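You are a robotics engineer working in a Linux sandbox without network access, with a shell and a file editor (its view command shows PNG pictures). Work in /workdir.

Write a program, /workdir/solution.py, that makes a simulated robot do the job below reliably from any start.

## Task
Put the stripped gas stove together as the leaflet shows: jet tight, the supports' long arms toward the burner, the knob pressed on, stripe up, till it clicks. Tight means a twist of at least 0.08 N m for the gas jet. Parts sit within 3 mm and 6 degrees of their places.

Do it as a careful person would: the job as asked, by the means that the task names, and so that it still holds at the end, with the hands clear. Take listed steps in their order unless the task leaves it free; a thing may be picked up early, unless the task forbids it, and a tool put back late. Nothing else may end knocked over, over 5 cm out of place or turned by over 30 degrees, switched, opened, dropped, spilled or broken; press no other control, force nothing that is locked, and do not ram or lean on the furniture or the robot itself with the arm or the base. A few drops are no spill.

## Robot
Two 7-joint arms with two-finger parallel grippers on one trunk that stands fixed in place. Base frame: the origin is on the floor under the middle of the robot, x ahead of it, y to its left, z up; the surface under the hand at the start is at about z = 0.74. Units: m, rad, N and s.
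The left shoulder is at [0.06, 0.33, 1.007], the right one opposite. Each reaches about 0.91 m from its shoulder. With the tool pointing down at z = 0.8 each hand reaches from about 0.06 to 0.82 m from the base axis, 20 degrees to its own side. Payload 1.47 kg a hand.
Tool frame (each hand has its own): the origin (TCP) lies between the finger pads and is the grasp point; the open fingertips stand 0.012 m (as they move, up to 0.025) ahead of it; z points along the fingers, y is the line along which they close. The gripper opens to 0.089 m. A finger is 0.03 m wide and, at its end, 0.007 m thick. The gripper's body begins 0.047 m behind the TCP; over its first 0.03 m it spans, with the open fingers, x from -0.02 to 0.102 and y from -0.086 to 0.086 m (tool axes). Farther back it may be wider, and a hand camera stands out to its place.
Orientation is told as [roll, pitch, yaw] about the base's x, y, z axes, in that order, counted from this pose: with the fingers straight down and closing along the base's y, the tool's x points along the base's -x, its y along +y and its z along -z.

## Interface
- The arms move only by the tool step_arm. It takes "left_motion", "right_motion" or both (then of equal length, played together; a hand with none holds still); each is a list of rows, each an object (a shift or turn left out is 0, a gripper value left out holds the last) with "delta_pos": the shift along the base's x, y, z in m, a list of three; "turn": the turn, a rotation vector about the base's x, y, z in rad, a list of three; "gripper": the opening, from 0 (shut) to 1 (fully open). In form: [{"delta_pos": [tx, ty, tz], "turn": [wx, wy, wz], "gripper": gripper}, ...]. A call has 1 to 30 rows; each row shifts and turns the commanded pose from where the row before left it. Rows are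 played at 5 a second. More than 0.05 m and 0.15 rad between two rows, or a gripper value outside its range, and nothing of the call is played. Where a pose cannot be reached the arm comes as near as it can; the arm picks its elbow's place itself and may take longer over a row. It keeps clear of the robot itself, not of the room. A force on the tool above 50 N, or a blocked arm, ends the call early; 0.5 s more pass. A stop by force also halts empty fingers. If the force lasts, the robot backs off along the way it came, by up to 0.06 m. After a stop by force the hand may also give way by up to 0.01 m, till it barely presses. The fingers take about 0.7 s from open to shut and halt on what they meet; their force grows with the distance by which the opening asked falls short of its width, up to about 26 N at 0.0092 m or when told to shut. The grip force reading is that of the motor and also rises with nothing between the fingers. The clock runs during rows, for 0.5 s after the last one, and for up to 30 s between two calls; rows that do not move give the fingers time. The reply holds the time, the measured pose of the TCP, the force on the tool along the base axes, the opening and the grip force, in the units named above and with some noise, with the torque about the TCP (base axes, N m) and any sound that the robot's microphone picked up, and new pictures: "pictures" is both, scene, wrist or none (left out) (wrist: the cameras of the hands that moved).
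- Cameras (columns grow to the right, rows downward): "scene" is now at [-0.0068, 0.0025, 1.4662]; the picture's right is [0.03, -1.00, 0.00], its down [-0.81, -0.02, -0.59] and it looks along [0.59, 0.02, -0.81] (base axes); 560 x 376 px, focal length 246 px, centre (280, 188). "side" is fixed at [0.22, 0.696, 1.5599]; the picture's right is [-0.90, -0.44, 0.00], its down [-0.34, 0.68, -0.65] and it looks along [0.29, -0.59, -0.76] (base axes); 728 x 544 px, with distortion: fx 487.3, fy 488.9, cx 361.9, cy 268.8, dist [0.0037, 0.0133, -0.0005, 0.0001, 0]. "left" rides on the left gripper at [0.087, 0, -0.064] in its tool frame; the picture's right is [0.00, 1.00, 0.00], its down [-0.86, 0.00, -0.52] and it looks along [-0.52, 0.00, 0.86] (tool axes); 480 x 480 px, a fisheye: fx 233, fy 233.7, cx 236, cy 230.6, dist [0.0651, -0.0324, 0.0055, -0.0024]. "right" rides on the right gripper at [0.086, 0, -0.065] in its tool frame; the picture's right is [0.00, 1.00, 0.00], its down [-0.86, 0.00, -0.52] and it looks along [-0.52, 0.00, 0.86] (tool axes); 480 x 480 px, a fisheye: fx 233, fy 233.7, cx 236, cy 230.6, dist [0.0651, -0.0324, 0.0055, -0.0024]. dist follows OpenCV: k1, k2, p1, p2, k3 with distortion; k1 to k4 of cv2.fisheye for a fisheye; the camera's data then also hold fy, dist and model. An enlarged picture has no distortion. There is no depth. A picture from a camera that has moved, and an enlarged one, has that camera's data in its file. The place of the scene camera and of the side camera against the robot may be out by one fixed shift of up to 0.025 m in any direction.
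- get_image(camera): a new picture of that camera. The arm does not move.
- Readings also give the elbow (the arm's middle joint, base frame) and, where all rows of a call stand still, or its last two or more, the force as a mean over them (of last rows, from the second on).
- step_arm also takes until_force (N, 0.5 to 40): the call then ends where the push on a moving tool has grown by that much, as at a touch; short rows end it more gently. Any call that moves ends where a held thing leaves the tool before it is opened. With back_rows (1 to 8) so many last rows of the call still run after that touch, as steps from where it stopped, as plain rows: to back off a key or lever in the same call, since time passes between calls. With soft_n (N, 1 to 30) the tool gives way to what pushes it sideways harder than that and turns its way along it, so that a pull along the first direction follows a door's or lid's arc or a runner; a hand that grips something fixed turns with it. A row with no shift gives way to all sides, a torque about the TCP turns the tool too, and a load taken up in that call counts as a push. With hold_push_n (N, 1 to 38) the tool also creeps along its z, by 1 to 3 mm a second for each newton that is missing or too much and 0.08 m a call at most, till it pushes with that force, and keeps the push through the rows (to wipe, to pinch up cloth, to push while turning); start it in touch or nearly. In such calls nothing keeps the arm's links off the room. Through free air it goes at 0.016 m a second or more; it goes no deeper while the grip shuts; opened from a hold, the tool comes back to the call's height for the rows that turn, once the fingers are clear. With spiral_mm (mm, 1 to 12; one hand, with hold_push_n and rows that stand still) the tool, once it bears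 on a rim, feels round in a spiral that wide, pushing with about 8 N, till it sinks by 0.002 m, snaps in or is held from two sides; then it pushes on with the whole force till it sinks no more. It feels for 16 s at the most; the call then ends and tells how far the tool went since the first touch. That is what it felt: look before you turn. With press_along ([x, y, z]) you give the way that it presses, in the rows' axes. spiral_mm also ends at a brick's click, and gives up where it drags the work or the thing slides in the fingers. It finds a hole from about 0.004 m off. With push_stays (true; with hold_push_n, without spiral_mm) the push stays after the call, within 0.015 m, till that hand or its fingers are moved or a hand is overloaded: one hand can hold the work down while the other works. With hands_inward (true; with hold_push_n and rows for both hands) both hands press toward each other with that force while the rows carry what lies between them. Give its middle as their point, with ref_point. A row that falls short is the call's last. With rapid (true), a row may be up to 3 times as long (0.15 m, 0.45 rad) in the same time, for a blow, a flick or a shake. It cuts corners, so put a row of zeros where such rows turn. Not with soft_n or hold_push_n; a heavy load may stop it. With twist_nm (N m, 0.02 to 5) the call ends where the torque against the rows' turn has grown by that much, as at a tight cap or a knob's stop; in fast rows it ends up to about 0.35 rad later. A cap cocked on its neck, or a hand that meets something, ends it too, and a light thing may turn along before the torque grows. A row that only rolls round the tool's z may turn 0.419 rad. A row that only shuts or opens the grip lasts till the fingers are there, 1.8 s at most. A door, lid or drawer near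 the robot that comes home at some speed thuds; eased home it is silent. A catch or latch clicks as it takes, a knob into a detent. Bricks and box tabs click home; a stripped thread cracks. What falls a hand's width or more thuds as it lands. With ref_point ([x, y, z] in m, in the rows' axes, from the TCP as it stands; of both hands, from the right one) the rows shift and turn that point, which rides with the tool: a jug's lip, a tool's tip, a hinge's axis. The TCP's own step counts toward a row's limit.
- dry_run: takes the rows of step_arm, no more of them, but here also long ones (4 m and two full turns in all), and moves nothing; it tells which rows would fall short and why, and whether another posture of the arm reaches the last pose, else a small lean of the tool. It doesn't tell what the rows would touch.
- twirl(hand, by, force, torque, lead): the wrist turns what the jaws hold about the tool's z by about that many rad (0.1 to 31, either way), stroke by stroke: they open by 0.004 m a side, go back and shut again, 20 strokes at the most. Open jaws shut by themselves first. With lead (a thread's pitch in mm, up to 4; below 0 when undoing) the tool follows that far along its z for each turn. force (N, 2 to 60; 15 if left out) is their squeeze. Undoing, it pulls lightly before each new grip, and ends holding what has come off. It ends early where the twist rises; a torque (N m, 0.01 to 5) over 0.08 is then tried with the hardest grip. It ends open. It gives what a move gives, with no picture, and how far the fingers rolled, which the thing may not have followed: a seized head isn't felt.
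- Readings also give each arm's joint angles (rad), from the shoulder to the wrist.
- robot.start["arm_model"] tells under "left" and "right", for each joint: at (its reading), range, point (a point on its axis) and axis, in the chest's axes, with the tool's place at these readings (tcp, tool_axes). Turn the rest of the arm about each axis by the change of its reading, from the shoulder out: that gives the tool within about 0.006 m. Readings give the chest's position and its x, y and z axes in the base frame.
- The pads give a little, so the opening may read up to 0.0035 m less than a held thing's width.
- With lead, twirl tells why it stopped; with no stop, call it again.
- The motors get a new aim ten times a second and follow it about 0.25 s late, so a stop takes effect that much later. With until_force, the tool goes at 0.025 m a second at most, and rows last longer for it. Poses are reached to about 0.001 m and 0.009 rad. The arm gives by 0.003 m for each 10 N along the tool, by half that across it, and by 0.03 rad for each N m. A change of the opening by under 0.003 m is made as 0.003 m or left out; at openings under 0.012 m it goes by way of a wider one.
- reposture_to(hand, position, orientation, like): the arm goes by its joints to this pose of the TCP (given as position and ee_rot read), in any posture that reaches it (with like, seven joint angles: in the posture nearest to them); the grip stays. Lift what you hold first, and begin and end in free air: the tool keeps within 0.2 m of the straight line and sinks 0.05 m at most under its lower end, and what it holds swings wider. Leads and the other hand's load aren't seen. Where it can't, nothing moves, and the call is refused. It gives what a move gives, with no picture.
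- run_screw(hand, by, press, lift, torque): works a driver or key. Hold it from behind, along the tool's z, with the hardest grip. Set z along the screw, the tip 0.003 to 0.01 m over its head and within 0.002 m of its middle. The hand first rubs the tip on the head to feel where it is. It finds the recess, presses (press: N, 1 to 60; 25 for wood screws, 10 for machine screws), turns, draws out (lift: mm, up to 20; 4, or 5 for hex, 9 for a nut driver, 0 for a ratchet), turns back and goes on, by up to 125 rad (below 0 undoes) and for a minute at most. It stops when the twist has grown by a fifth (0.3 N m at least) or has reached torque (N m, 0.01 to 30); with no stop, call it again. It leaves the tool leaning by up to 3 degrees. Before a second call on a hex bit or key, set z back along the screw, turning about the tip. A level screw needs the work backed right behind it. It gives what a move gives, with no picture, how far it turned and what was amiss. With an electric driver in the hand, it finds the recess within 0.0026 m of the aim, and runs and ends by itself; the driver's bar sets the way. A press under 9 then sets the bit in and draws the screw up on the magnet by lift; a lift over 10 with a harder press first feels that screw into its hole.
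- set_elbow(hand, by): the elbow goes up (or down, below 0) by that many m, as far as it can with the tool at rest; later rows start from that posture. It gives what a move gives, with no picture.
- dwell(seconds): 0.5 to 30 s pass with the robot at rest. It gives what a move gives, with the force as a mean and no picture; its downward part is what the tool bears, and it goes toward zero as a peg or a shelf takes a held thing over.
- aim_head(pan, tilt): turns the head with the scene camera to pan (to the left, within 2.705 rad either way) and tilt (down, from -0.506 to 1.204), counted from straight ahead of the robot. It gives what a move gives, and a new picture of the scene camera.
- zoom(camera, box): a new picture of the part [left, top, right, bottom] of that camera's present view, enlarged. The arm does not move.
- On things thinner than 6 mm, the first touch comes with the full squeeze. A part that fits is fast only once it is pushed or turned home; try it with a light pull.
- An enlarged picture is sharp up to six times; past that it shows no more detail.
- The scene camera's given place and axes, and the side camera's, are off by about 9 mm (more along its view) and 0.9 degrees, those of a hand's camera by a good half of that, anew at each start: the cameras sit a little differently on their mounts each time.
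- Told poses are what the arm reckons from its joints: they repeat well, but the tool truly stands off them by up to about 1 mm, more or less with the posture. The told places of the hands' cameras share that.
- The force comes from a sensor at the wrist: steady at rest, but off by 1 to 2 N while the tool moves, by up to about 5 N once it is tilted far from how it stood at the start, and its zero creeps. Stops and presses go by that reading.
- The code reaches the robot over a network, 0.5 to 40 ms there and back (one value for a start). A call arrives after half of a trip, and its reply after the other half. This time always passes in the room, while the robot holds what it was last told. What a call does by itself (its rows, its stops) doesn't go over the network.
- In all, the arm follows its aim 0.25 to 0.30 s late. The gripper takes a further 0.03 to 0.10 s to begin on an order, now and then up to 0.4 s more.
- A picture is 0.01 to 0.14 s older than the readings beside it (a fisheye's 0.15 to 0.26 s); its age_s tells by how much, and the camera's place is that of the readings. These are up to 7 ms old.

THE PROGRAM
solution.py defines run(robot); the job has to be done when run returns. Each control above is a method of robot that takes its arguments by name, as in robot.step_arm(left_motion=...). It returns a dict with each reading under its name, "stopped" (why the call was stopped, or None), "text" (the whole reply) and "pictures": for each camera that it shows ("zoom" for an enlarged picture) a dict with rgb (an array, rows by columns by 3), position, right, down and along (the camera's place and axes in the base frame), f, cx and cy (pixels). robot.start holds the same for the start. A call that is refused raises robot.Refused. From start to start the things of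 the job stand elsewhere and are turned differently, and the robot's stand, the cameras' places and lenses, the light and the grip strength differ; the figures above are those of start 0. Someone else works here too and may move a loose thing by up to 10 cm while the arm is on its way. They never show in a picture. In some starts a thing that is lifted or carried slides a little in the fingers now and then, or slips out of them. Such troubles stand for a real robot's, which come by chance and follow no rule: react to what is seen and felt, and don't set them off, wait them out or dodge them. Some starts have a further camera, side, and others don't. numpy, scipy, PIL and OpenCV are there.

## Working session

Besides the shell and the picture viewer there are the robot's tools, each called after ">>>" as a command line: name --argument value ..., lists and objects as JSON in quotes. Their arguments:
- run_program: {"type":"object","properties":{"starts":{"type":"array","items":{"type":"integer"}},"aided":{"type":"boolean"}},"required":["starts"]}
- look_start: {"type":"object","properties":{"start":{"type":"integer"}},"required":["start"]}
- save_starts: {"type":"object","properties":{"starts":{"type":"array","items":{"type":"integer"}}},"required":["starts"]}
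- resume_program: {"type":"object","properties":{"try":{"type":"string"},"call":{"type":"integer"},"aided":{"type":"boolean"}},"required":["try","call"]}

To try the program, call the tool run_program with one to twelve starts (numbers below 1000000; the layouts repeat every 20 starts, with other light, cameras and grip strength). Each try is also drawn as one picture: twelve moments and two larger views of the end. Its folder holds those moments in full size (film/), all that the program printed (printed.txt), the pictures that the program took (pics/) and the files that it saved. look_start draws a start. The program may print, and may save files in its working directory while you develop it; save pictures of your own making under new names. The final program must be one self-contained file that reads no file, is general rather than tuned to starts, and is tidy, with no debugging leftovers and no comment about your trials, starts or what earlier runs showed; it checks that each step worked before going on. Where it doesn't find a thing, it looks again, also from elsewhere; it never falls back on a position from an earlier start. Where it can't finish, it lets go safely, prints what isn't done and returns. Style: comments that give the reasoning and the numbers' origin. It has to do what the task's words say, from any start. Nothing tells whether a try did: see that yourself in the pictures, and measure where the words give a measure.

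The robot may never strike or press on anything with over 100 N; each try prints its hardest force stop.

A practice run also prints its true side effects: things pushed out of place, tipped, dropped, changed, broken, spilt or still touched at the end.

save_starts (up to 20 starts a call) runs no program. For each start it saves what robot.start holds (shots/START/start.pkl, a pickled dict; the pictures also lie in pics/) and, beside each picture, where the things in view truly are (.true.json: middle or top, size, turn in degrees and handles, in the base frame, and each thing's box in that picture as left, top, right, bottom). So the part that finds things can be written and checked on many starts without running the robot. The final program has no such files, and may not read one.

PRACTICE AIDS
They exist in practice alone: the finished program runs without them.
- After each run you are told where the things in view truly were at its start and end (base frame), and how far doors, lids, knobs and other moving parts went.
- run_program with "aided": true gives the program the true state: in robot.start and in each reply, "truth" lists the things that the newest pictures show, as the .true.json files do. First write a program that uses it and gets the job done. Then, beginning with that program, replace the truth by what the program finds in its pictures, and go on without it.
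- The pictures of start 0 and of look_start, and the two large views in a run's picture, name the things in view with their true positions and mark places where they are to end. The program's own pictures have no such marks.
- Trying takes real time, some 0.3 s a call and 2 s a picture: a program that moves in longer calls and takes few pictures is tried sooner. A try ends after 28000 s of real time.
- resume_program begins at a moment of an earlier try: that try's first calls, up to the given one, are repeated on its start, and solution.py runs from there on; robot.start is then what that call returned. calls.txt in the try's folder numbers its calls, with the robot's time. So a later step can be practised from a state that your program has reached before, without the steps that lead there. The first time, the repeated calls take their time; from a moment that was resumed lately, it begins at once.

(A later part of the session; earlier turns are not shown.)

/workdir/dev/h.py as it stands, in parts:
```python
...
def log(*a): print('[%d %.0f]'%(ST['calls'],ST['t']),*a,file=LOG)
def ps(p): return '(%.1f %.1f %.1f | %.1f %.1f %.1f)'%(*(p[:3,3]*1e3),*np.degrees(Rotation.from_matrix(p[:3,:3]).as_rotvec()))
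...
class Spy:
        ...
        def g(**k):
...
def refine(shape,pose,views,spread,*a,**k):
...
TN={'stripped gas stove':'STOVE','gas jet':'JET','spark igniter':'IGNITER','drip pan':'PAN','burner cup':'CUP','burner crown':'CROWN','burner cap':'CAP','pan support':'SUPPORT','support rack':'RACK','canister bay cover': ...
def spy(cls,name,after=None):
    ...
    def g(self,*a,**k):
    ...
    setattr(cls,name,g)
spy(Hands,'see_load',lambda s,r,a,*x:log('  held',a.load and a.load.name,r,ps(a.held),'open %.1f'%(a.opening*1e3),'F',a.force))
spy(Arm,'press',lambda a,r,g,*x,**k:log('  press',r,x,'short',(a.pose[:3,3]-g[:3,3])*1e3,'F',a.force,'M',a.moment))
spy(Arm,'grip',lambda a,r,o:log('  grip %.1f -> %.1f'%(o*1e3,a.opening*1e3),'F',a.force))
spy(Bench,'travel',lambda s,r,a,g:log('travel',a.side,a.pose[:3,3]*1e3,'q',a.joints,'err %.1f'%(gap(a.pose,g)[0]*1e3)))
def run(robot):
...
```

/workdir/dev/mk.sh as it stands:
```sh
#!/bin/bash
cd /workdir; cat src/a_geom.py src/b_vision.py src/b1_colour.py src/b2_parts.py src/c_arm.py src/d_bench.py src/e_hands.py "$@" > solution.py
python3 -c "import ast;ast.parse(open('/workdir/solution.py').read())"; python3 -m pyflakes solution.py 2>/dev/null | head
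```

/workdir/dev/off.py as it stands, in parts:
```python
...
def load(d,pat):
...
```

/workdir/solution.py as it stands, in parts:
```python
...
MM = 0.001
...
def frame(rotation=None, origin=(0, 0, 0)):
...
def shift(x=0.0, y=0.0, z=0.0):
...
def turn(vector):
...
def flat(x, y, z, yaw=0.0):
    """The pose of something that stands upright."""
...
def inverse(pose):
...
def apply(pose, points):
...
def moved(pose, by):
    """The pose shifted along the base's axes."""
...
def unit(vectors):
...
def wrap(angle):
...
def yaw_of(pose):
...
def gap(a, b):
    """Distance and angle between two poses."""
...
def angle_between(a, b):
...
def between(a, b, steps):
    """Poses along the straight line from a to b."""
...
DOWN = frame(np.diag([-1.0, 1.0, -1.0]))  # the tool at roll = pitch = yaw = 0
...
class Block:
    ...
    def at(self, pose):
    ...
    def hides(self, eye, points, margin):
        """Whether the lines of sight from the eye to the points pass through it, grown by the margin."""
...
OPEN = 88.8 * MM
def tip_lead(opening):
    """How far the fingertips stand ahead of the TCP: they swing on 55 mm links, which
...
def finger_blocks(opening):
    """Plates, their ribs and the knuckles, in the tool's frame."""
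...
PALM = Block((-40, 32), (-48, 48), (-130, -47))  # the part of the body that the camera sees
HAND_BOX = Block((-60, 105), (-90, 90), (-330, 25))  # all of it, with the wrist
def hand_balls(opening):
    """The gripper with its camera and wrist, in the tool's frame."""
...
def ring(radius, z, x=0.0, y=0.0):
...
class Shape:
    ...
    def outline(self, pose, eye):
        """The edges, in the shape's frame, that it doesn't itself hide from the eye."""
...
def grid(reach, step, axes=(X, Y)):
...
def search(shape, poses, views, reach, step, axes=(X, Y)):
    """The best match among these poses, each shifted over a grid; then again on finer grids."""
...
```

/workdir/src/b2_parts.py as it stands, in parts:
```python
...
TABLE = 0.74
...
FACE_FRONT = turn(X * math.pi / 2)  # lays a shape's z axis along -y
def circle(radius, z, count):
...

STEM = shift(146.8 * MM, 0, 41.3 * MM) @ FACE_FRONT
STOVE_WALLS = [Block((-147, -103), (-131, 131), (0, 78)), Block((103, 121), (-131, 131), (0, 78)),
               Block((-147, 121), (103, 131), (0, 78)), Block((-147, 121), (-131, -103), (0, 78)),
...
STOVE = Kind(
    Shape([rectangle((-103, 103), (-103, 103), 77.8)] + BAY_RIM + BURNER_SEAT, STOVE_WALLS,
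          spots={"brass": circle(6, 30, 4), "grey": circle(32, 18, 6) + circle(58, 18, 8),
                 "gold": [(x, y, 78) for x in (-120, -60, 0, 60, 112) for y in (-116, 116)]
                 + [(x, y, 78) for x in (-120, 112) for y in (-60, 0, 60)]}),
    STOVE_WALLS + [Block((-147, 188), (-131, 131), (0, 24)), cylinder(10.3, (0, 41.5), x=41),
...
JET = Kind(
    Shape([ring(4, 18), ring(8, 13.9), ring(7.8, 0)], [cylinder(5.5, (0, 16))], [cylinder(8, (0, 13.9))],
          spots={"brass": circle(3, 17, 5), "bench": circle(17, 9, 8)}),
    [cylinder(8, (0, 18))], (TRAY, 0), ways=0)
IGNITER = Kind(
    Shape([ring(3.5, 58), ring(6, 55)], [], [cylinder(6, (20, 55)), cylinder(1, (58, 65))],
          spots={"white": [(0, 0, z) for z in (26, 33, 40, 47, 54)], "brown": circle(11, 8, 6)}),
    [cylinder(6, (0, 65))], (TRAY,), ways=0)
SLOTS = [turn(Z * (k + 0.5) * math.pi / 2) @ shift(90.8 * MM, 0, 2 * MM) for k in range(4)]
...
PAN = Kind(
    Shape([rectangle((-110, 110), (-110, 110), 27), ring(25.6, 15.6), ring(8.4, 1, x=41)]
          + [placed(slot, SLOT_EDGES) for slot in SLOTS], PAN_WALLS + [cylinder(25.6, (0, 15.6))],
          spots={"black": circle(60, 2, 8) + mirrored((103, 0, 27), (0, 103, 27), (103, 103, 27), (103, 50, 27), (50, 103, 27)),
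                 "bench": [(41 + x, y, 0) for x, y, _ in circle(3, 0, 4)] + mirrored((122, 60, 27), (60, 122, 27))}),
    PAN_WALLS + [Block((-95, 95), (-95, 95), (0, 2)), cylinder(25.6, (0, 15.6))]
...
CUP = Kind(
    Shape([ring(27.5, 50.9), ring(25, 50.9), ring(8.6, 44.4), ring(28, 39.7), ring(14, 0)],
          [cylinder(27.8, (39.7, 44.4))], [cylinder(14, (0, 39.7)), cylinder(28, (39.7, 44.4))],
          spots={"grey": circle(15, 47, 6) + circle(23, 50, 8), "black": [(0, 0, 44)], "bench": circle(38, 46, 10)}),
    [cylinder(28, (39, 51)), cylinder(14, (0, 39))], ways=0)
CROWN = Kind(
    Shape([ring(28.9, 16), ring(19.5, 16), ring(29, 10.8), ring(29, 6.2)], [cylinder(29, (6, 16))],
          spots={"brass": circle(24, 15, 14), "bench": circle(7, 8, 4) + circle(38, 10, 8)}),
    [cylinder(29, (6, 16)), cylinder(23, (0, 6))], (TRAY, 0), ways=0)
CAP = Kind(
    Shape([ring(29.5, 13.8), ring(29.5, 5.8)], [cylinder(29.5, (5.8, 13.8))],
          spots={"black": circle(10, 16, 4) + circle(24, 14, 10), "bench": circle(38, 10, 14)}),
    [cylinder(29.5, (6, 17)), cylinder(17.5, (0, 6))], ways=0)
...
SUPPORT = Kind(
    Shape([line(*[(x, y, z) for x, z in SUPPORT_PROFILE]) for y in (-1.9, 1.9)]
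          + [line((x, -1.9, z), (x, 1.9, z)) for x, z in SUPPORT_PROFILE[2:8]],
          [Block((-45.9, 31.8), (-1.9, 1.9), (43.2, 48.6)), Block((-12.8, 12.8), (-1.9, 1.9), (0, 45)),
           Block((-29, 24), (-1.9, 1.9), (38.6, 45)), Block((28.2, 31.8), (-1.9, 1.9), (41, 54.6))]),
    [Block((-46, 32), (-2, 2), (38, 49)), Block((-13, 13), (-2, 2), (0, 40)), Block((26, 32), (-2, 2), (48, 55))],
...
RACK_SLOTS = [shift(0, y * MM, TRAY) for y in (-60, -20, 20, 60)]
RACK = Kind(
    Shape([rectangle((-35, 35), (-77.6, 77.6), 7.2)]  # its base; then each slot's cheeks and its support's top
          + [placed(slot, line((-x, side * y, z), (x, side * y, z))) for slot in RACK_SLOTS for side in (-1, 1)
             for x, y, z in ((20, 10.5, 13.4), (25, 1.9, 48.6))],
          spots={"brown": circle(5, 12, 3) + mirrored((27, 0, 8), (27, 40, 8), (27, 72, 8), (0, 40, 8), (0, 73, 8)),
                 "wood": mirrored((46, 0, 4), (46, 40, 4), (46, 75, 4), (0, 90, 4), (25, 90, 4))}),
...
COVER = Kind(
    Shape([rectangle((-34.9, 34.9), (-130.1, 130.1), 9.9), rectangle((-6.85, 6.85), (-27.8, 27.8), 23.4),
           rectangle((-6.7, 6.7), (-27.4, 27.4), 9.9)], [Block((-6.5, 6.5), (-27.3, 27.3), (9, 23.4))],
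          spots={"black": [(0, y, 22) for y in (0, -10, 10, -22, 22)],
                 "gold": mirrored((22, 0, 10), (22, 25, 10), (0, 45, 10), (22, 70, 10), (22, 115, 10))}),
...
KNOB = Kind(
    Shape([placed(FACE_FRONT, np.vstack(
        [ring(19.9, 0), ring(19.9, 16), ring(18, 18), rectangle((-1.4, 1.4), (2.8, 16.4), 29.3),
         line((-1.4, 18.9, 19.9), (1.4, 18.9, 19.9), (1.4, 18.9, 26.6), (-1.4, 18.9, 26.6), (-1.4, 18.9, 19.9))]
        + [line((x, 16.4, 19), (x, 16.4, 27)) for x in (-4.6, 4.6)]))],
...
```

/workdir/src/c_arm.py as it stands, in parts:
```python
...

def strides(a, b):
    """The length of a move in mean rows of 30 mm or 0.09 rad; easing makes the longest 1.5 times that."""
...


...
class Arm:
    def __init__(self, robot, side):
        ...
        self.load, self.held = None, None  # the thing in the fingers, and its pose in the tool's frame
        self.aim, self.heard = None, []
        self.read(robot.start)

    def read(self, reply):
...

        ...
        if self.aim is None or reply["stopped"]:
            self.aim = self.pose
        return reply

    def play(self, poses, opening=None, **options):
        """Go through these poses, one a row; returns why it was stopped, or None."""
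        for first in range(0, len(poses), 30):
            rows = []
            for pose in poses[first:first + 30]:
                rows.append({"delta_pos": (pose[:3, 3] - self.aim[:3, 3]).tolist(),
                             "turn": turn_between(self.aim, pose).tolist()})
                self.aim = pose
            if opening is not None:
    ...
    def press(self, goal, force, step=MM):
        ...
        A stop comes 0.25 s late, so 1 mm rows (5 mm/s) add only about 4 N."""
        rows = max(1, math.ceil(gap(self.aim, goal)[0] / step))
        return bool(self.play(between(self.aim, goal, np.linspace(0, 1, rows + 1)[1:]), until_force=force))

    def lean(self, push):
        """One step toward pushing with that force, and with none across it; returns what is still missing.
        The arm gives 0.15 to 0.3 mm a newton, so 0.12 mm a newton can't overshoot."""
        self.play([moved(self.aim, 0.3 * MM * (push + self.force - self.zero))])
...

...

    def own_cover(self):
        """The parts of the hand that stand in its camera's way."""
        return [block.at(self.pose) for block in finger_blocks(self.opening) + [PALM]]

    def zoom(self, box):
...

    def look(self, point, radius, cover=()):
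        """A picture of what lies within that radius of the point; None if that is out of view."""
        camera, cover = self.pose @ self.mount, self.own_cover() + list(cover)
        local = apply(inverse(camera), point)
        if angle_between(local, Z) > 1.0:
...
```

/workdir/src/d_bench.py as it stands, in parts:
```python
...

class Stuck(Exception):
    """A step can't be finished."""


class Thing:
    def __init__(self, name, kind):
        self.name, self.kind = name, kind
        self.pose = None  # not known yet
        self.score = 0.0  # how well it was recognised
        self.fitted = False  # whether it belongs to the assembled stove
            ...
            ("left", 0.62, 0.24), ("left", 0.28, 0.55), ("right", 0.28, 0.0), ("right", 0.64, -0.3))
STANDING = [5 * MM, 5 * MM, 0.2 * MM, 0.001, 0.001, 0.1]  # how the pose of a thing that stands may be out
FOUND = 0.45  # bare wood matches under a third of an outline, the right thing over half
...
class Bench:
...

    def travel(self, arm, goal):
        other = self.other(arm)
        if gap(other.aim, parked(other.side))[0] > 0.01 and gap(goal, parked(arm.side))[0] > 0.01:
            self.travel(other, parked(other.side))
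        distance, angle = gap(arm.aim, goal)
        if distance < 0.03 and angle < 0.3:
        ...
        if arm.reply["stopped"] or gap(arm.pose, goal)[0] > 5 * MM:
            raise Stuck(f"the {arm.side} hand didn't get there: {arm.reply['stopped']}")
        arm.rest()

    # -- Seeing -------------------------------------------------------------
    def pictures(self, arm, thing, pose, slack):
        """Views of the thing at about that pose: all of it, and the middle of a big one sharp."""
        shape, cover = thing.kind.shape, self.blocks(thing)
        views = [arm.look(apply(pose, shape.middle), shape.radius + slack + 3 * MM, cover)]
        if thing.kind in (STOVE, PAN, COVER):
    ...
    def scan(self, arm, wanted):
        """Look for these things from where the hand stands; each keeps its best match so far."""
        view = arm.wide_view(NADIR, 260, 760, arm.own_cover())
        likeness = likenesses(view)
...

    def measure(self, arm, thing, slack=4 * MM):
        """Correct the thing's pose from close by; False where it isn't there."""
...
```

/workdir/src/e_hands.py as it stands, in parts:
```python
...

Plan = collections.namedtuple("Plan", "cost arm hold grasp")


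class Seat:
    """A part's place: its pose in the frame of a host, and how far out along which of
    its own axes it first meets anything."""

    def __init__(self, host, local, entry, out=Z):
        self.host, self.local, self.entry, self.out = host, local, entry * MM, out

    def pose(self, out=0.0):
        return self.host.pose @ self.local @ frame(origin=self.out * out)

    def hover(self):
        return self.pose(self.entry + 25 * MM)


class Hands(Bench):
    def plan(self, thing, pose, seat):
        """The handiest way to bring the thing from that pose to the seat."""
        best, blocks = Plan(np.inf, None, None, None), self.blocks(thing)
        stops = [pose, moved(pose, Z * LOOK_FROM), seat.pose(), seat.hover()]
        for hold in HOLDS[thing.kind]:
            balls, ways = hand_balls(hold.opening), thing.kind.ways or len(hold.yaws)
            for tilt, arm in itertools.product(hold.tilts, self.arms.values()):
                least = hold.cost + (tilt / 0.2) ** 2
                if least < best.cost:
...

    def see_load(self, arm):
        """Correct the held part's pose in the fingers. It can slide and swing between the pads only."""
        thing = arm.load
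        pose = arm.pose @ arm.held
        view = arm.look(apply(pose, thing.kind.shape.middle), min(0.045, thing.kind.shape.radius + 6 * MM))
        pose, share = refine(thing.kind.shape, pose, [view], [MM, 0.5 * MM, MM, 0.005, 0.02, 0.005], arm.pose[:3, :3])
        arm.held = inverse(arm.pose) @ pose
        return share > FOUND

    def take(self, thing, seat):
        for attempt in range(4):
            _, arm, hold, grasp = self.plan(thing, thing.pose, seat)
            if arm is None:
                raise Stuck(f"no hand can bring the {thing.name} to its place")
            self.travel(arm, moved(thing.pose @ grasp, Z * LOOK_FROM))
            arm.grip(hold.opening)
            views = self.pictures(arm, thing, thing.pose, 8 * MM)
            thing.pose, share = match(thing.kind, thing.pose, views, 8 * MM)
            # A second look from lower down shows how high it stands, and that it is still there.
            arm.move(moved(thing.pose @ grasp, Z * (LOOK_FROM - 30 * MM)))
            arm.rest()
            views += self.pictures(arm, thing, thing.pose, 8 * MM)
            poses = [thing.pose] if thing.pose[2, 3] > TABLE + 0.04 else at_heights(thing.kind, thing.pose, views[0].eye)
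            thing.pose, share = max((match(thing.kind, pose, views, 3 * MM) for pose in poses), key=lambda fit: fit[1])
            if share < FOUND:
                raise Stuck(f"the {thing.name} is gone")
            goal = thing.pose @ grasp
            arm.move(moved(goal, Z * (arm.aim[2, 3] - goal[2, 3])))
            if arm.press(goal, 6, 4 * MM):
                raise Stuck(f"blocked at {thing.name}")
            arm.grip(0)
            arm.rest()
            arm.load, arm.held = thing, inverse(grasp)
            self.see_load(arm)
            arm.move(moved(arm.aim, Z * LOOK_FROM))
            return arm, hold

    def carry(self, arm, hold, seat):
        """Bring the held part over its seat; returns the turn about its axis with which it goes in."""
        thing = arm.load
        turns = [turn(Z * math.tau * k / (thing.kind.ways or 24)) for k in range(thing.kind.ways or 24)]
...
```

```bash
cd /workdir; cut -c1-150 runs/020_start108/log.txt
```

```text
[0 0] (487.2 161.1 798.9 | 171.9 -52.4 0.0) [ 0.05  0.26  0.33  2.28 -0.13  0.62 -0.13]
[2 261] start [0. 0. 0.] yaw -33.90 F [ 0.  -0.2  0. ] M [ 0.03  0.01 -0.01] [('as jet', [0.486, 0.163, 0.779], -2.0, 0.77)]
[3 262]   grip 0.0 -> 15.5 F [ 0.1 -0.2  0. ]
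[5 263] grip [0.  0.  0.1] yaw -33.90 F [ 0.1 -0.3  0. ] M [0.04 0.02 0.02] [('as jet', [0.486, 0.163, 0.779], -2.0, 0.77)]
[8 265] r [0.  0.  0.1] yaw -34.18 F [ 0.  -0.4  0. ] M [0.05 0.03 0.07] [('as jet', [0.486, 0.163, 0.779], -2.0, 0.77)]
[11 267] r [0.  0.  0.1] yaw -34.58 F [ 0.  -0.4  0. ] M [0.03 0.   0.04] [('as jet', [0.486, 0.163, 0.779], -2.0, 0.77)]
[14 268] r [0.  0.  0.1] yaw -35.04 F [ 0.1 -0.3  0. ] M [0.03 0.03 0.05] [('as jet', [0.486, 0.163, 0.779], -2.0, 0.77)]
[17 270] r [0. 0. 0.] yaw -35.50 F [ 0.  -0.4  0.1] M [0.01 0.03 0.11] [('as jet', [0.486, 0.163, 0.779], -2.0, 0.77)]
[20 272] r [0. 0. 0.] yaw -36.02 F [ 0.2 -0.3  0. ] M [0.01 0.06 0.11] [('as jet', [0.486, 0.163, 0.779], -2.0, 0.77)]
[23 274] r [0. 0. 0.] yaw -36.30 F [ 0.2 -0.2 -0.1] M [0.   0.06 0.1 ] [('as jet', [0.486, 0.163, 0.779], -2.0, 0.77)]
[26 276] r [-0.2 -0.1  0. ] yaw -36.99 F [ 0.  -0.2  0.2] M [0.02 0.02 0.07] [('as jet', [0.486, 0.163, 0.779], -2.0, 0.77)]
[29 278] r [-0.2 -0.1  0. ] yaw -37.22 F [ 0.1 -0.3 -0.1] M [0.01 0.02 0.15] [('as jet', [0.486, 0.163, 0.779], -2.0, 0.77)]
[32 279] r [-0.2 -0.1  0. ] yaw -38.02 F [ 0.  -0.4 -0.1] M [0.04 0.02 0.13] [('as jet', [0.486, 0.163, 0.779], -2.0, 0.77)]
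[35 281] r [-0.2 -0.1  0. ] yaw -38.19 F [-0.1 -0.4 -0.2] M [0.06 0.   0.13] [('as jet', [0.486, 0.163, 0.779], -2.0, 0.77)]
[38 283] r [-0.2 -0.1  0. ] yaw -38.71 F [ 0.2  0.  -0.1] M [-0.03  0.07  0.08] [('as jet', [0.486, 0.163, 0.779], -2.0, 0.77)]
[41 285] r [-0.2 -0.1  0. ] yaw -39.22 F [ 0.1 -0.2 -0.1] M [0.01 0.03 0.13] [('as jet', [0.486, 0.163, 0.779], -2.0, 0.77)]
[44 286] r [-0.2 -0.1  0. ] yaw -39.68 F [ 0.  -0.1 -0.1] M [0.   0.01 0.12] [('as jet', [0.486, 0.163, 0.779], -2.0, 0.77)]
[47 288] r [-0.2 -0.1  0. ] yaw -40.08 F [ 0.1 -0.1  0. ] M [0.01 0.03 0.12] [('as jet', [0.486, 0.163, 0.779], -2.0, 0.77)]
[50 290] r [-0.2 -0.1  0. ] yaw -40.60 F [ 0.  -0.1 -0.1] M [0.01 0.01 0.13] [('as jet', [0.486, 0.163, 0.779], -2.0, 0.77)]
[53 292] r [-0.2 -0.1  0. ] yaw -40.89 F [ 0.1 -0.1 -0.2] M [0.   0.04 0.12] [('as jet', [0.486, 0.163, 0.779], -2.0, 0.77)]
[56 294] r [-0.2 -0.2  0. ] yaw -41.40 F [ 0.  -0.1 -0.1] M [-0.01  0.01  0.11] [('as jet', [0.486, 0.163, 0.779], -2.0, 0.77)]
[59 295] r [-0.2 -0.2  0. ] yaw -42.03 F [ 0.1 -0.1 -0.2] M [0.   0.04 0.11] [('as jet', [0.486, 0.163, 0.779], -2.0, 0.77)]
[62 297] r [-0.2 -0.2  0. ] yaw -42.49 F [ 0.1 -0.2 -0.1] M [0.01 0.04 0.09] [('as jet', [0.486, 0.163, 0.779], -2.0, 0.77)]
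[65 299] r [-0.2 -0.2  0. ] yaw -42.78 F [ 0.1 -0.2 -0.1] M [0.01 0.05 0.12] [('as jet', [0.486, 0.163, 0.779], -2.0, 0.77)]
[68 300] r [-0.3 -0.2  0. ] yaw -43.41 F [ 0.  -0.3 -0.1] M [0.03 0.01 0.1 ] [('as jet', [0.486, 0.163, 0.779], -2.0, 0.77)]
[71 302] r [-0.3 -0.2  0. ] yaw -43.69 F [ 0.  -0.2 -0.1] M [0.   0.03 0.1 ] [('as jet', [0.486, 0.163, 0.779], -2.0, 0.77)]
[74 304] r [-0.3 -0.2  0. ] yaw -44.32 F [ 0.  -0.2 -0.1] M [0.01 0.02 0.1 ] [('as jet', [0.486, 0.163, 0.779], -2.0, 0.77)]
[77 306] r [-0.3 -0.2  0. ] yaw -44.67 F [ 0.  -0.3 -0.1] M [0.02 0.01 0.1 ] [('as jet', [0.486, 0.163, 0.779], -2.0, 0.77)]
[80 308] r [-0.3 -0.2  0. ] yaw -45.30 F [ 0.1 -0.2 -0.1] M [0.01 0.02 0.07] [('as jet', [0.486, 0.163, 0.779], -2.0, 0.77)]
[83 309] r [-0.3 -0.2  0. ] yaw -45.58 F [-0.1 -0.3 -0.1] M [0.03 0.   0.08] [('as jet', [0.486, 0.163, 0.779], -2.0, 0.77)]
[86 311] r [-0.3 -0.2  0. ] yaw -46.21 F [-0.1 -0.3 -0.1] M [0.01 0.01 0.08] [('as jet', [0.486, 0.163, 0.779], -2.0, 0.77)]
[89 313] r [-0.3 -0.2  0. ] yaw -46.62 F [-0.1 -0.1  0. ] M [-0.01  0.03  0.09] [('as jet', [0.486, 0.163, 0.779], -2.0, 0.77)]
[92 315] r [-0.3 -0.2  0. ] yaw -47.02 F [-0.2 -0.1  0.1] M [0.   0.02 0.06] [('as jet', [0.486, 0.163, 0.779], -2.0, 0.77)]
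[95 316] r [-0.4 -0.2  0. ] yaw -47.42 F [-0.3 -0.2 -0.1] M [0.02 0.   0.07] [('as jet', [0.486, 0.163, 0.779], -2.0, 0.77)]
```

```bash
cd /workdir; python3 - <<'EOF'
s=open('src/c_arm.py').read()
s=s.replace('''def strides(a, b):''','''class Stuck(Exception):
    """The job can't be finished."""


class Lost(Stuck):
    """A part isn't where it should be; it can be looked for and taken anew."""


def strides(a, b):''')
s=s.replace('''        self.aim, self.heard = None, []
        self.read(robot.start)''','''        self.gripped = 0.0  # the opening with which it was taken
        self.aim, self.heard, self.zero = None, [], np.zeros(3)
        self.read(robot.start)''')
s=s.replace('''            self.aim = self.pose
        return reply
''','''            self.aim = self.pose
        if self.load and self.opening < self.gripped - 3 * MM:
            self.drop()
        return reply

    def drop(self):
        """The held part has gone: it will lie somewhere under the hand."""
        thing, self.load = self.load, None
        thing.pose = self.pose @ self.held
        raise Lost(f"the {thing.name} slipped from the fingers")
''')
s=s.replace('''        rows = max(1, math.ceil(gap(self.aim, goal)[0] / step))
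        return bool(self.play(between(self.aim, goal, np.linspace(0, 1, rows + 1)[1:]), until_force=force))
''','''        start, way = self.aim, goal[:3, 3] - self.aim[:3, 3]
        rows = max(1, math.ceil(np.linalg.norm(way) / step))
        if not self.play(between(start, goal, np.linspace(0, 1, rows + 1)[1:]), until_force=force):
            return False
        self.aim = between(start, goal, [(self.pose[:3, 3] - start[:3, 3]) @ way / (way @ way)])[0]
        return True
''')
s=s.replace('''        The arm gives 0.15 to 0.3 mm a newton, so 0.12 mm a newton can't overshoot."""''','''        Joints and servos together give about 0.5 mm a newton, so 0.3 mm a newton can't overshoot."""''')
s=s.replace('''    def own_cover(self):
        """The parts of the hand that stand in its camera's way."""
        return [block.at(self.pose) for block in finger_blocks(self.opening) + [PALM]]
''','''    def cover(self, pose, looked_at=None):
        """What stands in the camera's way with the tool at that pose: the hand, and its load."""
        blocks = [block.at(pose) for block in finger_blocks(self.opening) + [PALM]]
        if self.load not in (None, looked_at):
            blocks += [block.at(pose @ self.held) for block in self.load.kind.blocks]
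        return blocks
''')
s=s.replace('''    def look(self, point, radius, cover=()):
        """A picture of what lies within that radius of the point; None if that is out of view."""
        camera, cover = self.pose @ self.mount, self.own_cover() + list(cover)
''','''    def look(self, point, radius, cover):
        """A picture of what lies within that radius of the point; None if that is out of view."""
        camera = self.pose @ self.mount
''')
open('src/c_arm.py','w').write(s)

s=open('src/b2_parts.py').read()
s=s.replace('''STEM = shift(146.8 * MM, 0, 41.3 * MM) @ FACE_FRONT
''','')
s=s.replace('''[ring(19.9, 0), ring(19.9, 16)''','''[ring(19.9, 0), ring(19.9, 16)''')
open('src/b2_parts.py','w').write(s)

s=open('src/d_bench.py').read()
s=s.replace('''class Stuck(Exception):
    """A step can't be finished."""


''','')
s=s.replace('''STANDING = [5 * MM, 5 * MM, 0.2 * MM, 0.001, 0.001, 0.1]  # how the pose of a thing that stands may be out''',
'''# How the pose of a thing that stands may be out; its height only by the arm's own error.
STANDING = [5 * MM, 5 * MM, 0.5 * MM, 0.001, 0.001, 0.1]''')
s=s.replace('''            raise Stuck(f"the {arm.side} hand didn't get there: {arm.reply['stopped']}")
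        arm.rest()
''','''            arm.aim = arm.pose
            raise Lost(f"the {arm.side} hand didn't get there: {arm.reply['stopped']}")
        arm.settle()
''')
s=s.replace('''        shape, cover = thing.kind.shape, self.blocks(thing)
''','''        shape, cover = thing.kind.shape, arm.cover(arm.pose) + self.blocks(thing)
''')
s=s.replace("arm.wide_view(NADIR, 260, 760, arm.own_cover())","arm.wide_view(NADIR, 260, 760, arm.cover(arm.pose))")
s=s.replace('''    def measure(self, arm''','''    def find(self, thing):
        """Look for a thing that has moved: first over its last place, then everywhere."""
        x, y = thing.pose[:2, 3]
        thing.pose, thing.score, thing.fitted = None, 0.0, False
        over = ("left" if y > 0 else "right", np.clip(x - 0.08, 0.28, 0.58), np.clip(y, -0.4, 0.5))
        self.survey([thing], [over] + sorted(STATIONS, key=lambda at: math.hypot(at[1] + 0.08 - x, at[2] - y)))
        if thing.pose is None:
            raise Stuck(f"the {thing.name} isn't to be found")

    def vantage(self, arm, goal, thing):
        """A pose at or near the goal from which the camera sees much of the thing; None if there is none."""
        poses = [moved(goal, aside + Z * up) for up in (0, 0.05, 0.1) for aside in grid(0.08, 0.04)]
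        shape, others, merits = thing.kind.shape, self.blocks(thing), []
        for pose, cost in zip(poses, arm.costs(poses, arm.balls(), self.blocks())):
            camera = pose @ arm.mount
            points = apply(thing.pose, shape.outline(thing.pose, camera[:3, 3])[:, :3])
            seen = unit(apply(inverse(camera), points))[:, 2] > 0.6  # within 53 degrees of its axis
            for block in arm.cover(pose) + others:
                seen &= ~block.hides(camera[:3, 3], points, MM)
            ahead = angle_between(apply(thing.pose, shape.middle) - camera[:3, 3], camera[:3, 2]) < 0.95
            merits.append(ahead * (cost < 20) * min(seen.mean(), 0.5) - gap(pose, goal)[0])
        return poses[np.argmax(merits)] if max(merits) > 0.05 else None

    def measure(self, arm''')
open('src/d_bench.py','w').write(s)

s=open('src/e_hands.py').read()
a=s.index('class Seat:'); b=s.index('class Hands(Bench):'); c=s.index('    def see_load')
s=s[:a]+'''class Seat:
    """A part's place: its pose in the frame of a host. Along its way out, in mm, it first meets
    anything at entry, and stops by itself at short. The mark is what shows where the host is."""

    def __init__(self, host, local, entry, short=0, out=Z, mark=None):
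        self.host, self.local, self.out, self.mark = host, local, out, mark or host
        self.entry, self.short = entry * MM, short * MM

    def pose(self, out=0.0):
        return self.host.pose @ self.local @ frame(origin=self.out * out)

    def hover(self):
        return self.pose(self.entry + 25 * MM)

    def inward(self):
        return -self.pose()[:3, :3] @ self.out

    def missing(self, pose):
        """How far a part at that pose still has to go in."""
        return (self.pose(self.short)[:3, 3] - pose[:3, 3]) @ self.inward()


'''+s[b:c]+'''    def see_load(self, arm):
        """Correct the held part's pose in the fingers, where it can slide and swing between the pads."""
        thing, pose, axes = arm.load, arm.pose @ arm.held, arm.pose[:3, :3]
        shape, cover = thing.kind.shape, arm.cover(arm.pose, thing)
        views = [arm.look(apply(pose, shape.middle), min(0.045, shape.radius + 8 * MM), cover)]
        fits = [refine(shape, pose, views, IN_HAND, axes)]
        if fits[0][1] < 0.9 * arm.share:
            swings = [arm.pose @ turn(Y * angle) @ arm.held for angle in np.arange(-0.3, 0.31, 0.05)]
            pose = search(shape, swings, views, 12 * MM, 1.5 * MM, axes.T[::2])
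            fits.append(refine(shape, pose, views, IN_HAND, axes))
        pose, arm.share = max(fits, key=lambda fit: fit[1])
        arm.held = inverse(arm.pose) @ pose

    def take(self, thing, seat):
        _, arm, hold, grasp = self.plan(thing, thing.pose, seat)
        if arm is None:
            raise Stuck(f"no hand can bring the {thing.name} to its place")
        arm.grip(hold.opening)
        self.travel(arm, moved(thing.pose @ grasp, Z * LOOK_FROM))
        views = self.pictures(arm, thing, thing.pose, 8 * MM)
        poses = [thing.pose] if thing.pose[2, 3] > TABLE + 0.04 else at_heights(thing.kind, thing.pose, views[0].eye)
        pose, share = max((match(thing.kind, pose, views, 8 * MM) for pose in poses), key=lambda fit: fit[1])
        if share < FOUND:
            raise Lost(f"the {thing.name} has moved")
        thing.pose = pose
        arm.move(moved(pose @ grasp, Z * (LOOK_FROM - 30 * MM)))
        if arm.press(pose @ grasp, 6, 4 * MM):
            raise Lost(f"the fingers met something on their way down to the {thing.name}")
        arm.settle()
        # With a second look from down here its height shows as well.
        views += self.pictures(arm, thing, pose, 4 * MM)
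        thing.pose, share = refine(thing.kind.shape, pose, views, STANDING)
        arm.grip(0)
        arm.rest()
        if not -4 * MM < arm.opening - hold.width < 2 * MM:  # the pads give by up to 3.5 mm
            arm.grip(hold.opening)
            raise Lost(f"the fingers didn't close on the {thing.name}")
        arm.load, arm.held, arm.gripped, arm.share = thing, inverse(arm.pose) @ thing.pose, arm.opening, 1.0
        arm.held[1, 3] = inverse(grasp)[1, 3]  # the fingers have centred it
        self.see_load(arm)
        thing.pose, thing.fitted = None, False
        arm.move(moved(arm.aim, Z * LOOK_FROM))
        return arm, hold

    def carry(self, arm, hold, seat):
        """Bring the held part before its seat, looking at both on the way. Returns the turn
        about its axis with which it goes in."""
        count = arm.load.kind.ways or 24
        turns = [turn(Z * math.tau * k / count) for k in range(count)]
        goals = [stop @ t @ inverse(arm.held) for stop in (seat.pose(), seat.hover()) for t in turns]
        way = turns[arm.costs(goals, hand_balls(hold.opening), self.blocks()).reshape(2, -1).sum(0).argmin()]
        vantage = self.vantage(arm, seat.hover() @ way @ inverse(arm.held), seat.mark)
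        if vantage is not None:  # the pan hides everything under it
            self.travel(arm, vantage)
            if not self.measure(arm, seat.mark, 8 * MM):
                raise Stuck(f"the {seat.mark.name} has moved")
        self.travel(arm, seat.hover() @ way @ inverse(arm.held))
        self.see_load(arm)
        return way

    def put(self, arm, seat, way):
        """Lower the held part into its seat. Where it catches on a rim, feel for the way in."""
        across = np.array([X, np.cross(seat.out, X)]) * MM
        for offset in FEEL_AROUND:
            def tool(out):
                return seat.pose(out) @ frame(origin=offset @ across) @ way @ inverse(arm.held)

            arm.move(tool(seat.entry + 3 * MM))
            arm.settle()
            for force in (4, 7):  # the firmer push lets a chamfer lead it in
                arm.press(tool(-5 * MM), force)
                if seat.missing(arm.pose @ arm.held) < 2.2 * MM:
                    return
            arm.move(moved(arm.aim, -seat.inward() * 3 * MM))
        raise Stuck(f"the {arm.load.name} doesn't go in")

    def let_go(self, arm, hold):
        thing, arm.load = arm.load, None
        thing.pose = arm.pose @ arm.held
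        arm.grip(hold.opening)
        arm.move(moved(arm.aim, Z * LOOK_FROM))
        arm.settle()

    def check(self, arm, thing, place):
        """See that the part sits at its place, well within the 3 mm and 6 degrees allowed."""
        thing.pose, share = self.fit(arm, thing, place, 4 * MM)
        distance, angle = gap(thing.pose, place)
        if share < FOUND or distance > 2.5 * MM or (thing.kind.ways and angle > 0.07):
            raise Lost(f"the {thing.name} doesn't sit in its place")
        thing.fitted = True
'''
s=s.replace('''Plan = collections''','''IN_HAND = [MM, 0.5 * MM, MM, 0.005, 0.02, 0.005]  # how a held part's pose may be out, in the tool's axes
# Where to try a part that catches, in mm; the steps are under the width of the seats' chamfers.
FEEL_AROUND = np.array([(0, 0)] + [point[:2] for point in circle(1.3, 0, 4) + circle(2.6, 0, 8)])

Plan = collections''')
open('src/e_hands.py','w').write(s)
EOF
cat > src/f_job.py <<'EOF'


# ---------------------------------------------------------------------------
# The job, in the leaflet's order.
# ---------------------------------------------------------------------------

class Job(Hands):
    def __init__(self, robot):
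        super().__init__(robot)
        self.robot = robot
        # Big things first: their bulk then keeps smaller ones from being seen in them.
        self.stove, _, self.pan, self.cover, self.rack, self.knob, self.crown, self.cup, self.cap, self.igniter, self.jet = (
            self.add(name, kind) for name, kind in (
                ("stove", STOVE), ("leaflet", LEAFLET), ("drip pan", PAN), ("cover", COVER), ("rack", RACK), ("knob", KNOB),
                ("crown", CROWN), ("cup", CUP), ("cap", CAP), ("igniter", IGNITER), ("jet", JET)))
        self.supports = []

    def steps(self):
        stove = self.stove
        return [
            ("finding the parts", self.look_around),
            # The jet rests on the thread's start 4.5 mm up, and the knob on its catch 1.5 mm out.
            ("jet", lambda: self.bring(self.jet, Seat(stove, shift(z=30 * MM), 9, short=4.5), self.screw)),
            ("igniter", lambda: self.bring(self.igniter, Seat(stove, shift(41 * MM, 0, 22 * MM), 19))),
            ("drip pan", lambda: self.bring(self.pan, Seat(stove, shift(z=53 * MM), 34))),
            ("cup", lambda: self.bring(self.cup, Seat(self.pan, shift(z=-23 * MM), 39))),
            ("crown", lambda: self.bring(self.crown, Seat(self.cup, shift(z=44.5 * MM), 7))),
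            ("cap", lambda: self.bring(self.cap, Seat(self.crown, shift(z=10 * MM), 6))),
            ("supports", self.fit_supports),
            ("cover", lambda: self.bring(self.cover, Seat(stove, shift(153.2 * MM, 0, 70 * MM), 8))),
            ("knob", lambda: self.bring(self.knob, Seat(stove, shift(146.8 * MM, -133.5 * MM, 41.3 * MM), 10,
                                                        short=1.5, out=-Y, mark=self.cover), self.click))]

    def look_around(self):
        self.wake()
        for arm in self.arms.values():
            self.calibrate(arm)
        self.survey(list(self.things), STATIONS)
        for thing in self.things:
            if thing.pose is None and thing.kind is not LEAFLET:
                raise Stuck(f"the {thing.name} isn't to be found")
        self.stove.fitted = True
        self.see_supports()

    def see_supports(self):
        """Which slots of the rack hold a support, and which way round."""
        self.things = [thing for thing in self.things if thing not in self.supports]
        x, y = self.rack.pose[:2, 3]
        arm = self.arms["left" if y > 0 else "right"]
        self.travel(arm, station(np.clip(x - 0.15, 0.3, 0.6), y))
        self.supports = []
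        for slot in RACK_SLOTS:
            support = Thing("support", SUPPORT)
            support.pose, share = self.fit(arm, support, self.rack.pose @ slot, 15 * MM, 2)
            if share > FOUND:
                self.supports.append(support)
        self.things += self.supports

    def find(self, thing):
        if thing.kind is SUPPORT:
            super().find(self.rack)
            self.see_supports()
        else:
            super().find(thing)

    def attempt(self, thing, seat, finish=None):
        """Bring the part to its seat and see that it sits there; else look where it is now."""
        try:
            arm, hold = self.take(thing, seat)
            way = self.carry(arm, hold, seat)
            self.put(arm, seat, way)
            if finish:
                finish(arm, hold, seat)
            self.let_go(arm, hold)
            if thing.kind is not KNOB:  # its click and a pull have shown that
                self.check(arm, thing, seat.pose() @ way)
            return True
        except Lost as trouble:
            print(f"Looking again: {trouble}.")
            self.clear_hands()
            self.find(thing)
            return False

    def bring(self, thing, seat, finish=None):
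        if not any(self.attempt(thing, seat, finish) for _ in range(5)):
            raise Stuck(f"the {thing.name} got lost again and again")

    def fit_supports(self):
        """The slot farthest from the rack comes first, while the nearer ones are free as stepping stones."""
        seats = sorted((Seat(self.pan, slot, 13) for slot in SLOTS), key=lambda seat: gap(seat.pose(), self.rack.pose)[0])
        for _ in range(10):
            if not self.supports:
                break
            _, support, stops = self.way_to(seats[-1], self.supports, seats[:-1])
            if all(self.attempt(support, stop) for stop in stops):
                self.supports.remove(support)
                seats.pop()
            if not seats:
                return
        raise Stuck(f"{len(seats)} of them are missing")

    def screw(self, arm, hold, seat):
        """Run the jet down its thread (some 4.5 turns of 1 mm) and tighten it."""
        rolled = 0.0
        # 0.13 N m is well over the 0.08 asked for, and about what the pads hold before they slip.
        for torque in [0.13] * 6 + [0.1] * 2:
            reply = arm.read(self.robot.twirl(hand=arm.side, by=8, force=20, torque=torque, lead=1.0))
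            arm.aim, rolled = arm.pose, rolled + reply["fingers rolled"]
            if "torque asked for" in reply["text"]:
                return
            # The strokes wander by a millimetre or two, so set the open fingers back on the stud's axis.
            centred = seat.pose(2 * MM) @ hold.grasp(0, 0)
            arm.move(centred @ turn(-Z * wrap(yaw_of(arm.pose) - yaw_of(centred))))
        raise Stuck("the jet doesn't come tight")

    def steady(self, arm):
        """Press the stove down through its cover, in line with the knob: by itself it slides at about 11 N."""
        spots = [self.cover.pose[:3, 3] + self.stove.pose[:3, :3] @ (0, y * MM, 14 * MM) for y in (70, 100)]
        poses = [flat(*spot, yaw) @ turn(Y * tilt) @ DOWN @ shift(z=-tip_lead(0) - 15.5 * MM * abs(math.tan(tilt)))
                 for spot in spots for yaw in np.arange(24) * math.tau / 24 for tilt in (0, 0.2, -0.2, 0.4, -0.4)]
        blocks = self.blocks(self.cover) + [HAND_BOX.at(self.other(arm).pose)]
        costs = arm.costs(poses, hand_balls(0), blocks) + [(angle_between(pose[:3, 2], -Z) / 0.2) ** 2 for pose in poses]
        if costs.min() == np.inf:
            raise Stuck("no hand reaches the stove to steady it")
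        arm.grip(0)
        self.travel(arm, poses[costs.argmin()], alone=False)
        if not arm.press(moved(arm.aim, -Z * 12 * MM), 4):
            raise Stuck("the cover wasn't felt")
        any(arm.lean(-30 * Z) < 4 for _ in range(8))

    def click(self, arm, hold, seat):
        """Push the knob straight on till it clicks (at about 17 N), then try it with a light pull."""
        helper = self.other(arm)
        self.steady(helper)
        arm.heard.clear()
        for push in (10, 14, 18, 22, 25, 28, 30, 30, 30):
            arm.lean(push * seat.inward())
            if arm.heard:
                break
        clicked, home = bool(arm.heard), arm.pose
        any(arm.lean(-4 * seat.inward()) < 2 or gap(arm.pose, home)[0] > 3 * MM for _ in range(8))
        fast = gap(arm.pose, home)[0] < 3 * MM
        any(arm.lean(np.zeros(3)) < 2 for _ in range(4))
        helper.read(arm.reply)
        any(helper.lean(np.zeros(3)) < 4 for _ in range(6))
        helper.move(moved(helper.aim, Z * LOOK_FROM))
        if not (clicked and fast):
            raise Stuck("the knob didn't click home")

    def clear_hands(self):
        """Set down what a hand still holds where it came from, and lift the hands off the work."""
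        for arm in self.arms.values():
            arm.rest()
            arm.aim = arm.pose
            if arm.load:
                arm.move(moved(arm.aim, Z * 0.05))
                self.travel(arm, moved(arm.origin @ inverse(arm.held), Z * 0.03))
                arm.press(moved(arm.aim, -Z * 0.04), 4, 2 * MM)
                self.let_go(arm, arm.hold)
            elif arm.pose[2, 3] < TABLE + 0.2:
                arm.move(moved(arm.aim, Z * LOOK_FROM))
            arm.grip(OPEN)

    def leave(self):
        self.clear_hands()
        for arm in self.arms.values():
            self.travel(arm, parked(arm.side), alone=False)


def run(robot):
    job = Job(robot)
    steps = job.steps()
    try:
        while steps:
            steps[0][1]()
            steps.pop(0)
        print("The stove is together.")
    except (Stuck, robot.Refused) as trouble:
        print(f"Stopped: {trouble}. Not done: {', '.join(name for name, _ in steps)}.")
    try:
        job.leave()
    except (Stuck, robot.Refused) as trouble:
        print(f"The hands aren't parked: {trouble}.")
EOF
python3 - <<'EOF'
s=open('/workdir/src/d_bench.py').read()
s=s.replace('''    def travel(self, arm, goal):
        other = self.other(arm)
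        if gap(other.aim, parked(other.side))[0] > 0.01 and gap(goal, parked(arm.side))[0] > 0.01:
            self.travel(other, parked(other.side))
''','''    def travel(self, arm, goal, alone=True):
        """Go to the goal; to work alone, the other arm first makes way."""
        other = self.other(arm)
        if alone and gap(other.aim, parked(other.side))[0] > 0.01:
            self.travel(other, parked(other.side), alone=False)
''')
open('/workdir/src/d_bench.py','w').write(s)
s=open('/workdir/src/e_hands.py').read()
s=s.replace('''        self.see_load(arm)
        thing.pose, thing.fitted = None, False''','''        self.see_load(arm)
        arm.origin, arm.hold = thing.pose, hold
        thing.pose, thing.fitted = None, False''')
open('/workdir/src/e_hands.py','w').write(s)
EOF
cat > dev/h2.py <<'EOF'
# ---- dev: wraps the real job
_run=run
EOF
cat > dev/j2.py <<'EOF'
def alltruth(robot,B):
    T={}
    for cam in('scene','left','right'):
        for t in robot.get_image(camera=cam).get('truth') or []: T[t['name'],tuple(t['centre'])]=t
    return list(T.values())
def tshort(t): return '%s%s y%s t%s z%s'%(t['name'],t['centre'],t['yaw'],t['tilt'],t['foot_top_z'])
_clear=Job.clear_hands
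def clear(self):
    import sys
    e=sys.exc_info()[1]
    if e is not None: log('!!! TROUBLE',repr(e),[(a.side,a.pose[:3,3]*1e3,a.opening) for a in self.arms.values()])
    _clear(self)
    if e is not None:
        for t in alltruth(self.robot,self):
            if t['name'] in TN or 'board' in t['name'] or 'rest' in t['name']: log('     now',tshort(t))
Job.clear_hands=clear
_att=Job.attempt
def att(self,thing,seat,finish=None):
    log('=====',thing.name)
    pickle.dump((ST['calls'],[(t.name,t.pose,t.score,t.fitted,t in self.supports) for t in self.things],{s:a.mount for s,a in self.arms.items()}),open('state_%03d.pkl'%ST['calls'],'wb'))
    r=_att(self,thing,seat,finish)
    if r: log('  result',thing.name,ps(inverse(seat.pose())@thing.pose))
    return r
Job.attempt=att
spy(Hands,'put',lambda s,r,a,seat,way:log('  seated',a.load.name,ps(inverse(seat.pose())@a.pose@a.held)))
spy(Arm,'lean',lambda a,r,p:log('  lean',a.side,p,a.pose[:3,3]*1e3,'F',a.force-a.zero))
spy(Bench,'vantage',lambda s,r,a,g,t:log('  vantage',t.name,None if r is None else (r[:3,3]-g[:3,3])*1e3))
spy(Job,'look_around',lambda s,r:log('scores',{t.name:round(float(t.score),2) for t in s.things}))
spy(Job,'find',lambda s,r,t:log('found',t.name,t.pose is not None and ps(t.pose),t.score))
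def job(robot):
    pickle.dump(robot.start,open('start.pkl','wb'))
    _run(robot)
    for t in alltruth(robot,None):
        if t['name'] in TN: log('END',tshort(t))
EOF
cat > dev/mkdev.sh <<'EOF'
#!/bin/bash
/workdir/dev/mk.sh src/f_job.py dev/h2.py dev/h.py dev/j2.py "$@"
EOF
chmod +x dev/mkdev.sh; dev/mkdev.sh; sed -i "s/lambda s,r,a,g:log('travel'/lambda s,r,a,g,**k:log('travel'/; s/r,ps(a.held),'open/'%.2f'%a.share,ps(a.held),'open/" dev/h.py; dev/mkdev.sh; grep -n "own_cover" solution.py
```

```text
(no output)
```

```bash
cd /workdir; python3 - <<'EOF'
s=open('src/e_hands.py').read()
a=s.index('        fits = [refine(shape, pose, views, IN_HAND, axes)]'); b=s.index('    def take(')
s=s[:a]+'''        pose, share = refine(shape, pose, views, IN_HAND, axes)
        swings = [arm.pose @ turn(Y * angle) @ arm.held for angle in np.arange(-0.3, 0.31, 0.05)]
        slid, better = refine(shape, search(shape, swings, views, 12 * MM, 1.5 * MM, axes.T[::2]), views, IN_HAND, axes)
        arm.held = inverse(arm.pose) @ (slid if better > share + 0.08 else pose)

'''+s[b:]
s=s.replace("arm.load, arm.held, arm.gripped, arm.share = thing, inverse(arm.pose) @ thing.pose, arm.opening, 1.0","arm.load, arm.held, arm.gripped = thing, inverse(arm.pose) @ thing.pose, arm.opening")
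open('src/e_hands.py','w').write(s)
s=open('src/f_job.py').read()
a=s.index('        rolled = 0.0\n'); b=s.index('        raise Stuck("the jet doesn')
s=s[:a]+'''        arm.grip(hold.opening)
        # 0.13 N m is well over the 0.08 asked for, and about what the pads hold before they slip.
        for torque in [0.13] * 6 + [0.1] * 2:
            # The strokes wander by a millimetre or two, so the open fingers are set back on the stud's axis.
            centred = seat.pose(2 * MM) @ hold.grasp(0, 0)
            arm.move(centred @ turn(-Z * wrap(yaw_of(arm.pose) - yaw_of(centred))))
            reply = arm.read(self.robot.twirl(hand=arm.side, by=8, force=20, torque=torque, lead=1.0))
            arm.aim = arm.pose
            if "torque asked for" in reply["text"]:
                return
'''+s[b:]
s=s.replace("blocks = self.blocks(self.cover) + [HAND_BOX","blocks = self.blocks() + [HAND_BOX")
open('src/f_job.py','w').write(s)
EOF
sed -i "s/'%.2f'%a.share,ps(a.held)/ps(a.held)/" dev/h.py; dev/mkdev.sh
```

```text
(no output)
```

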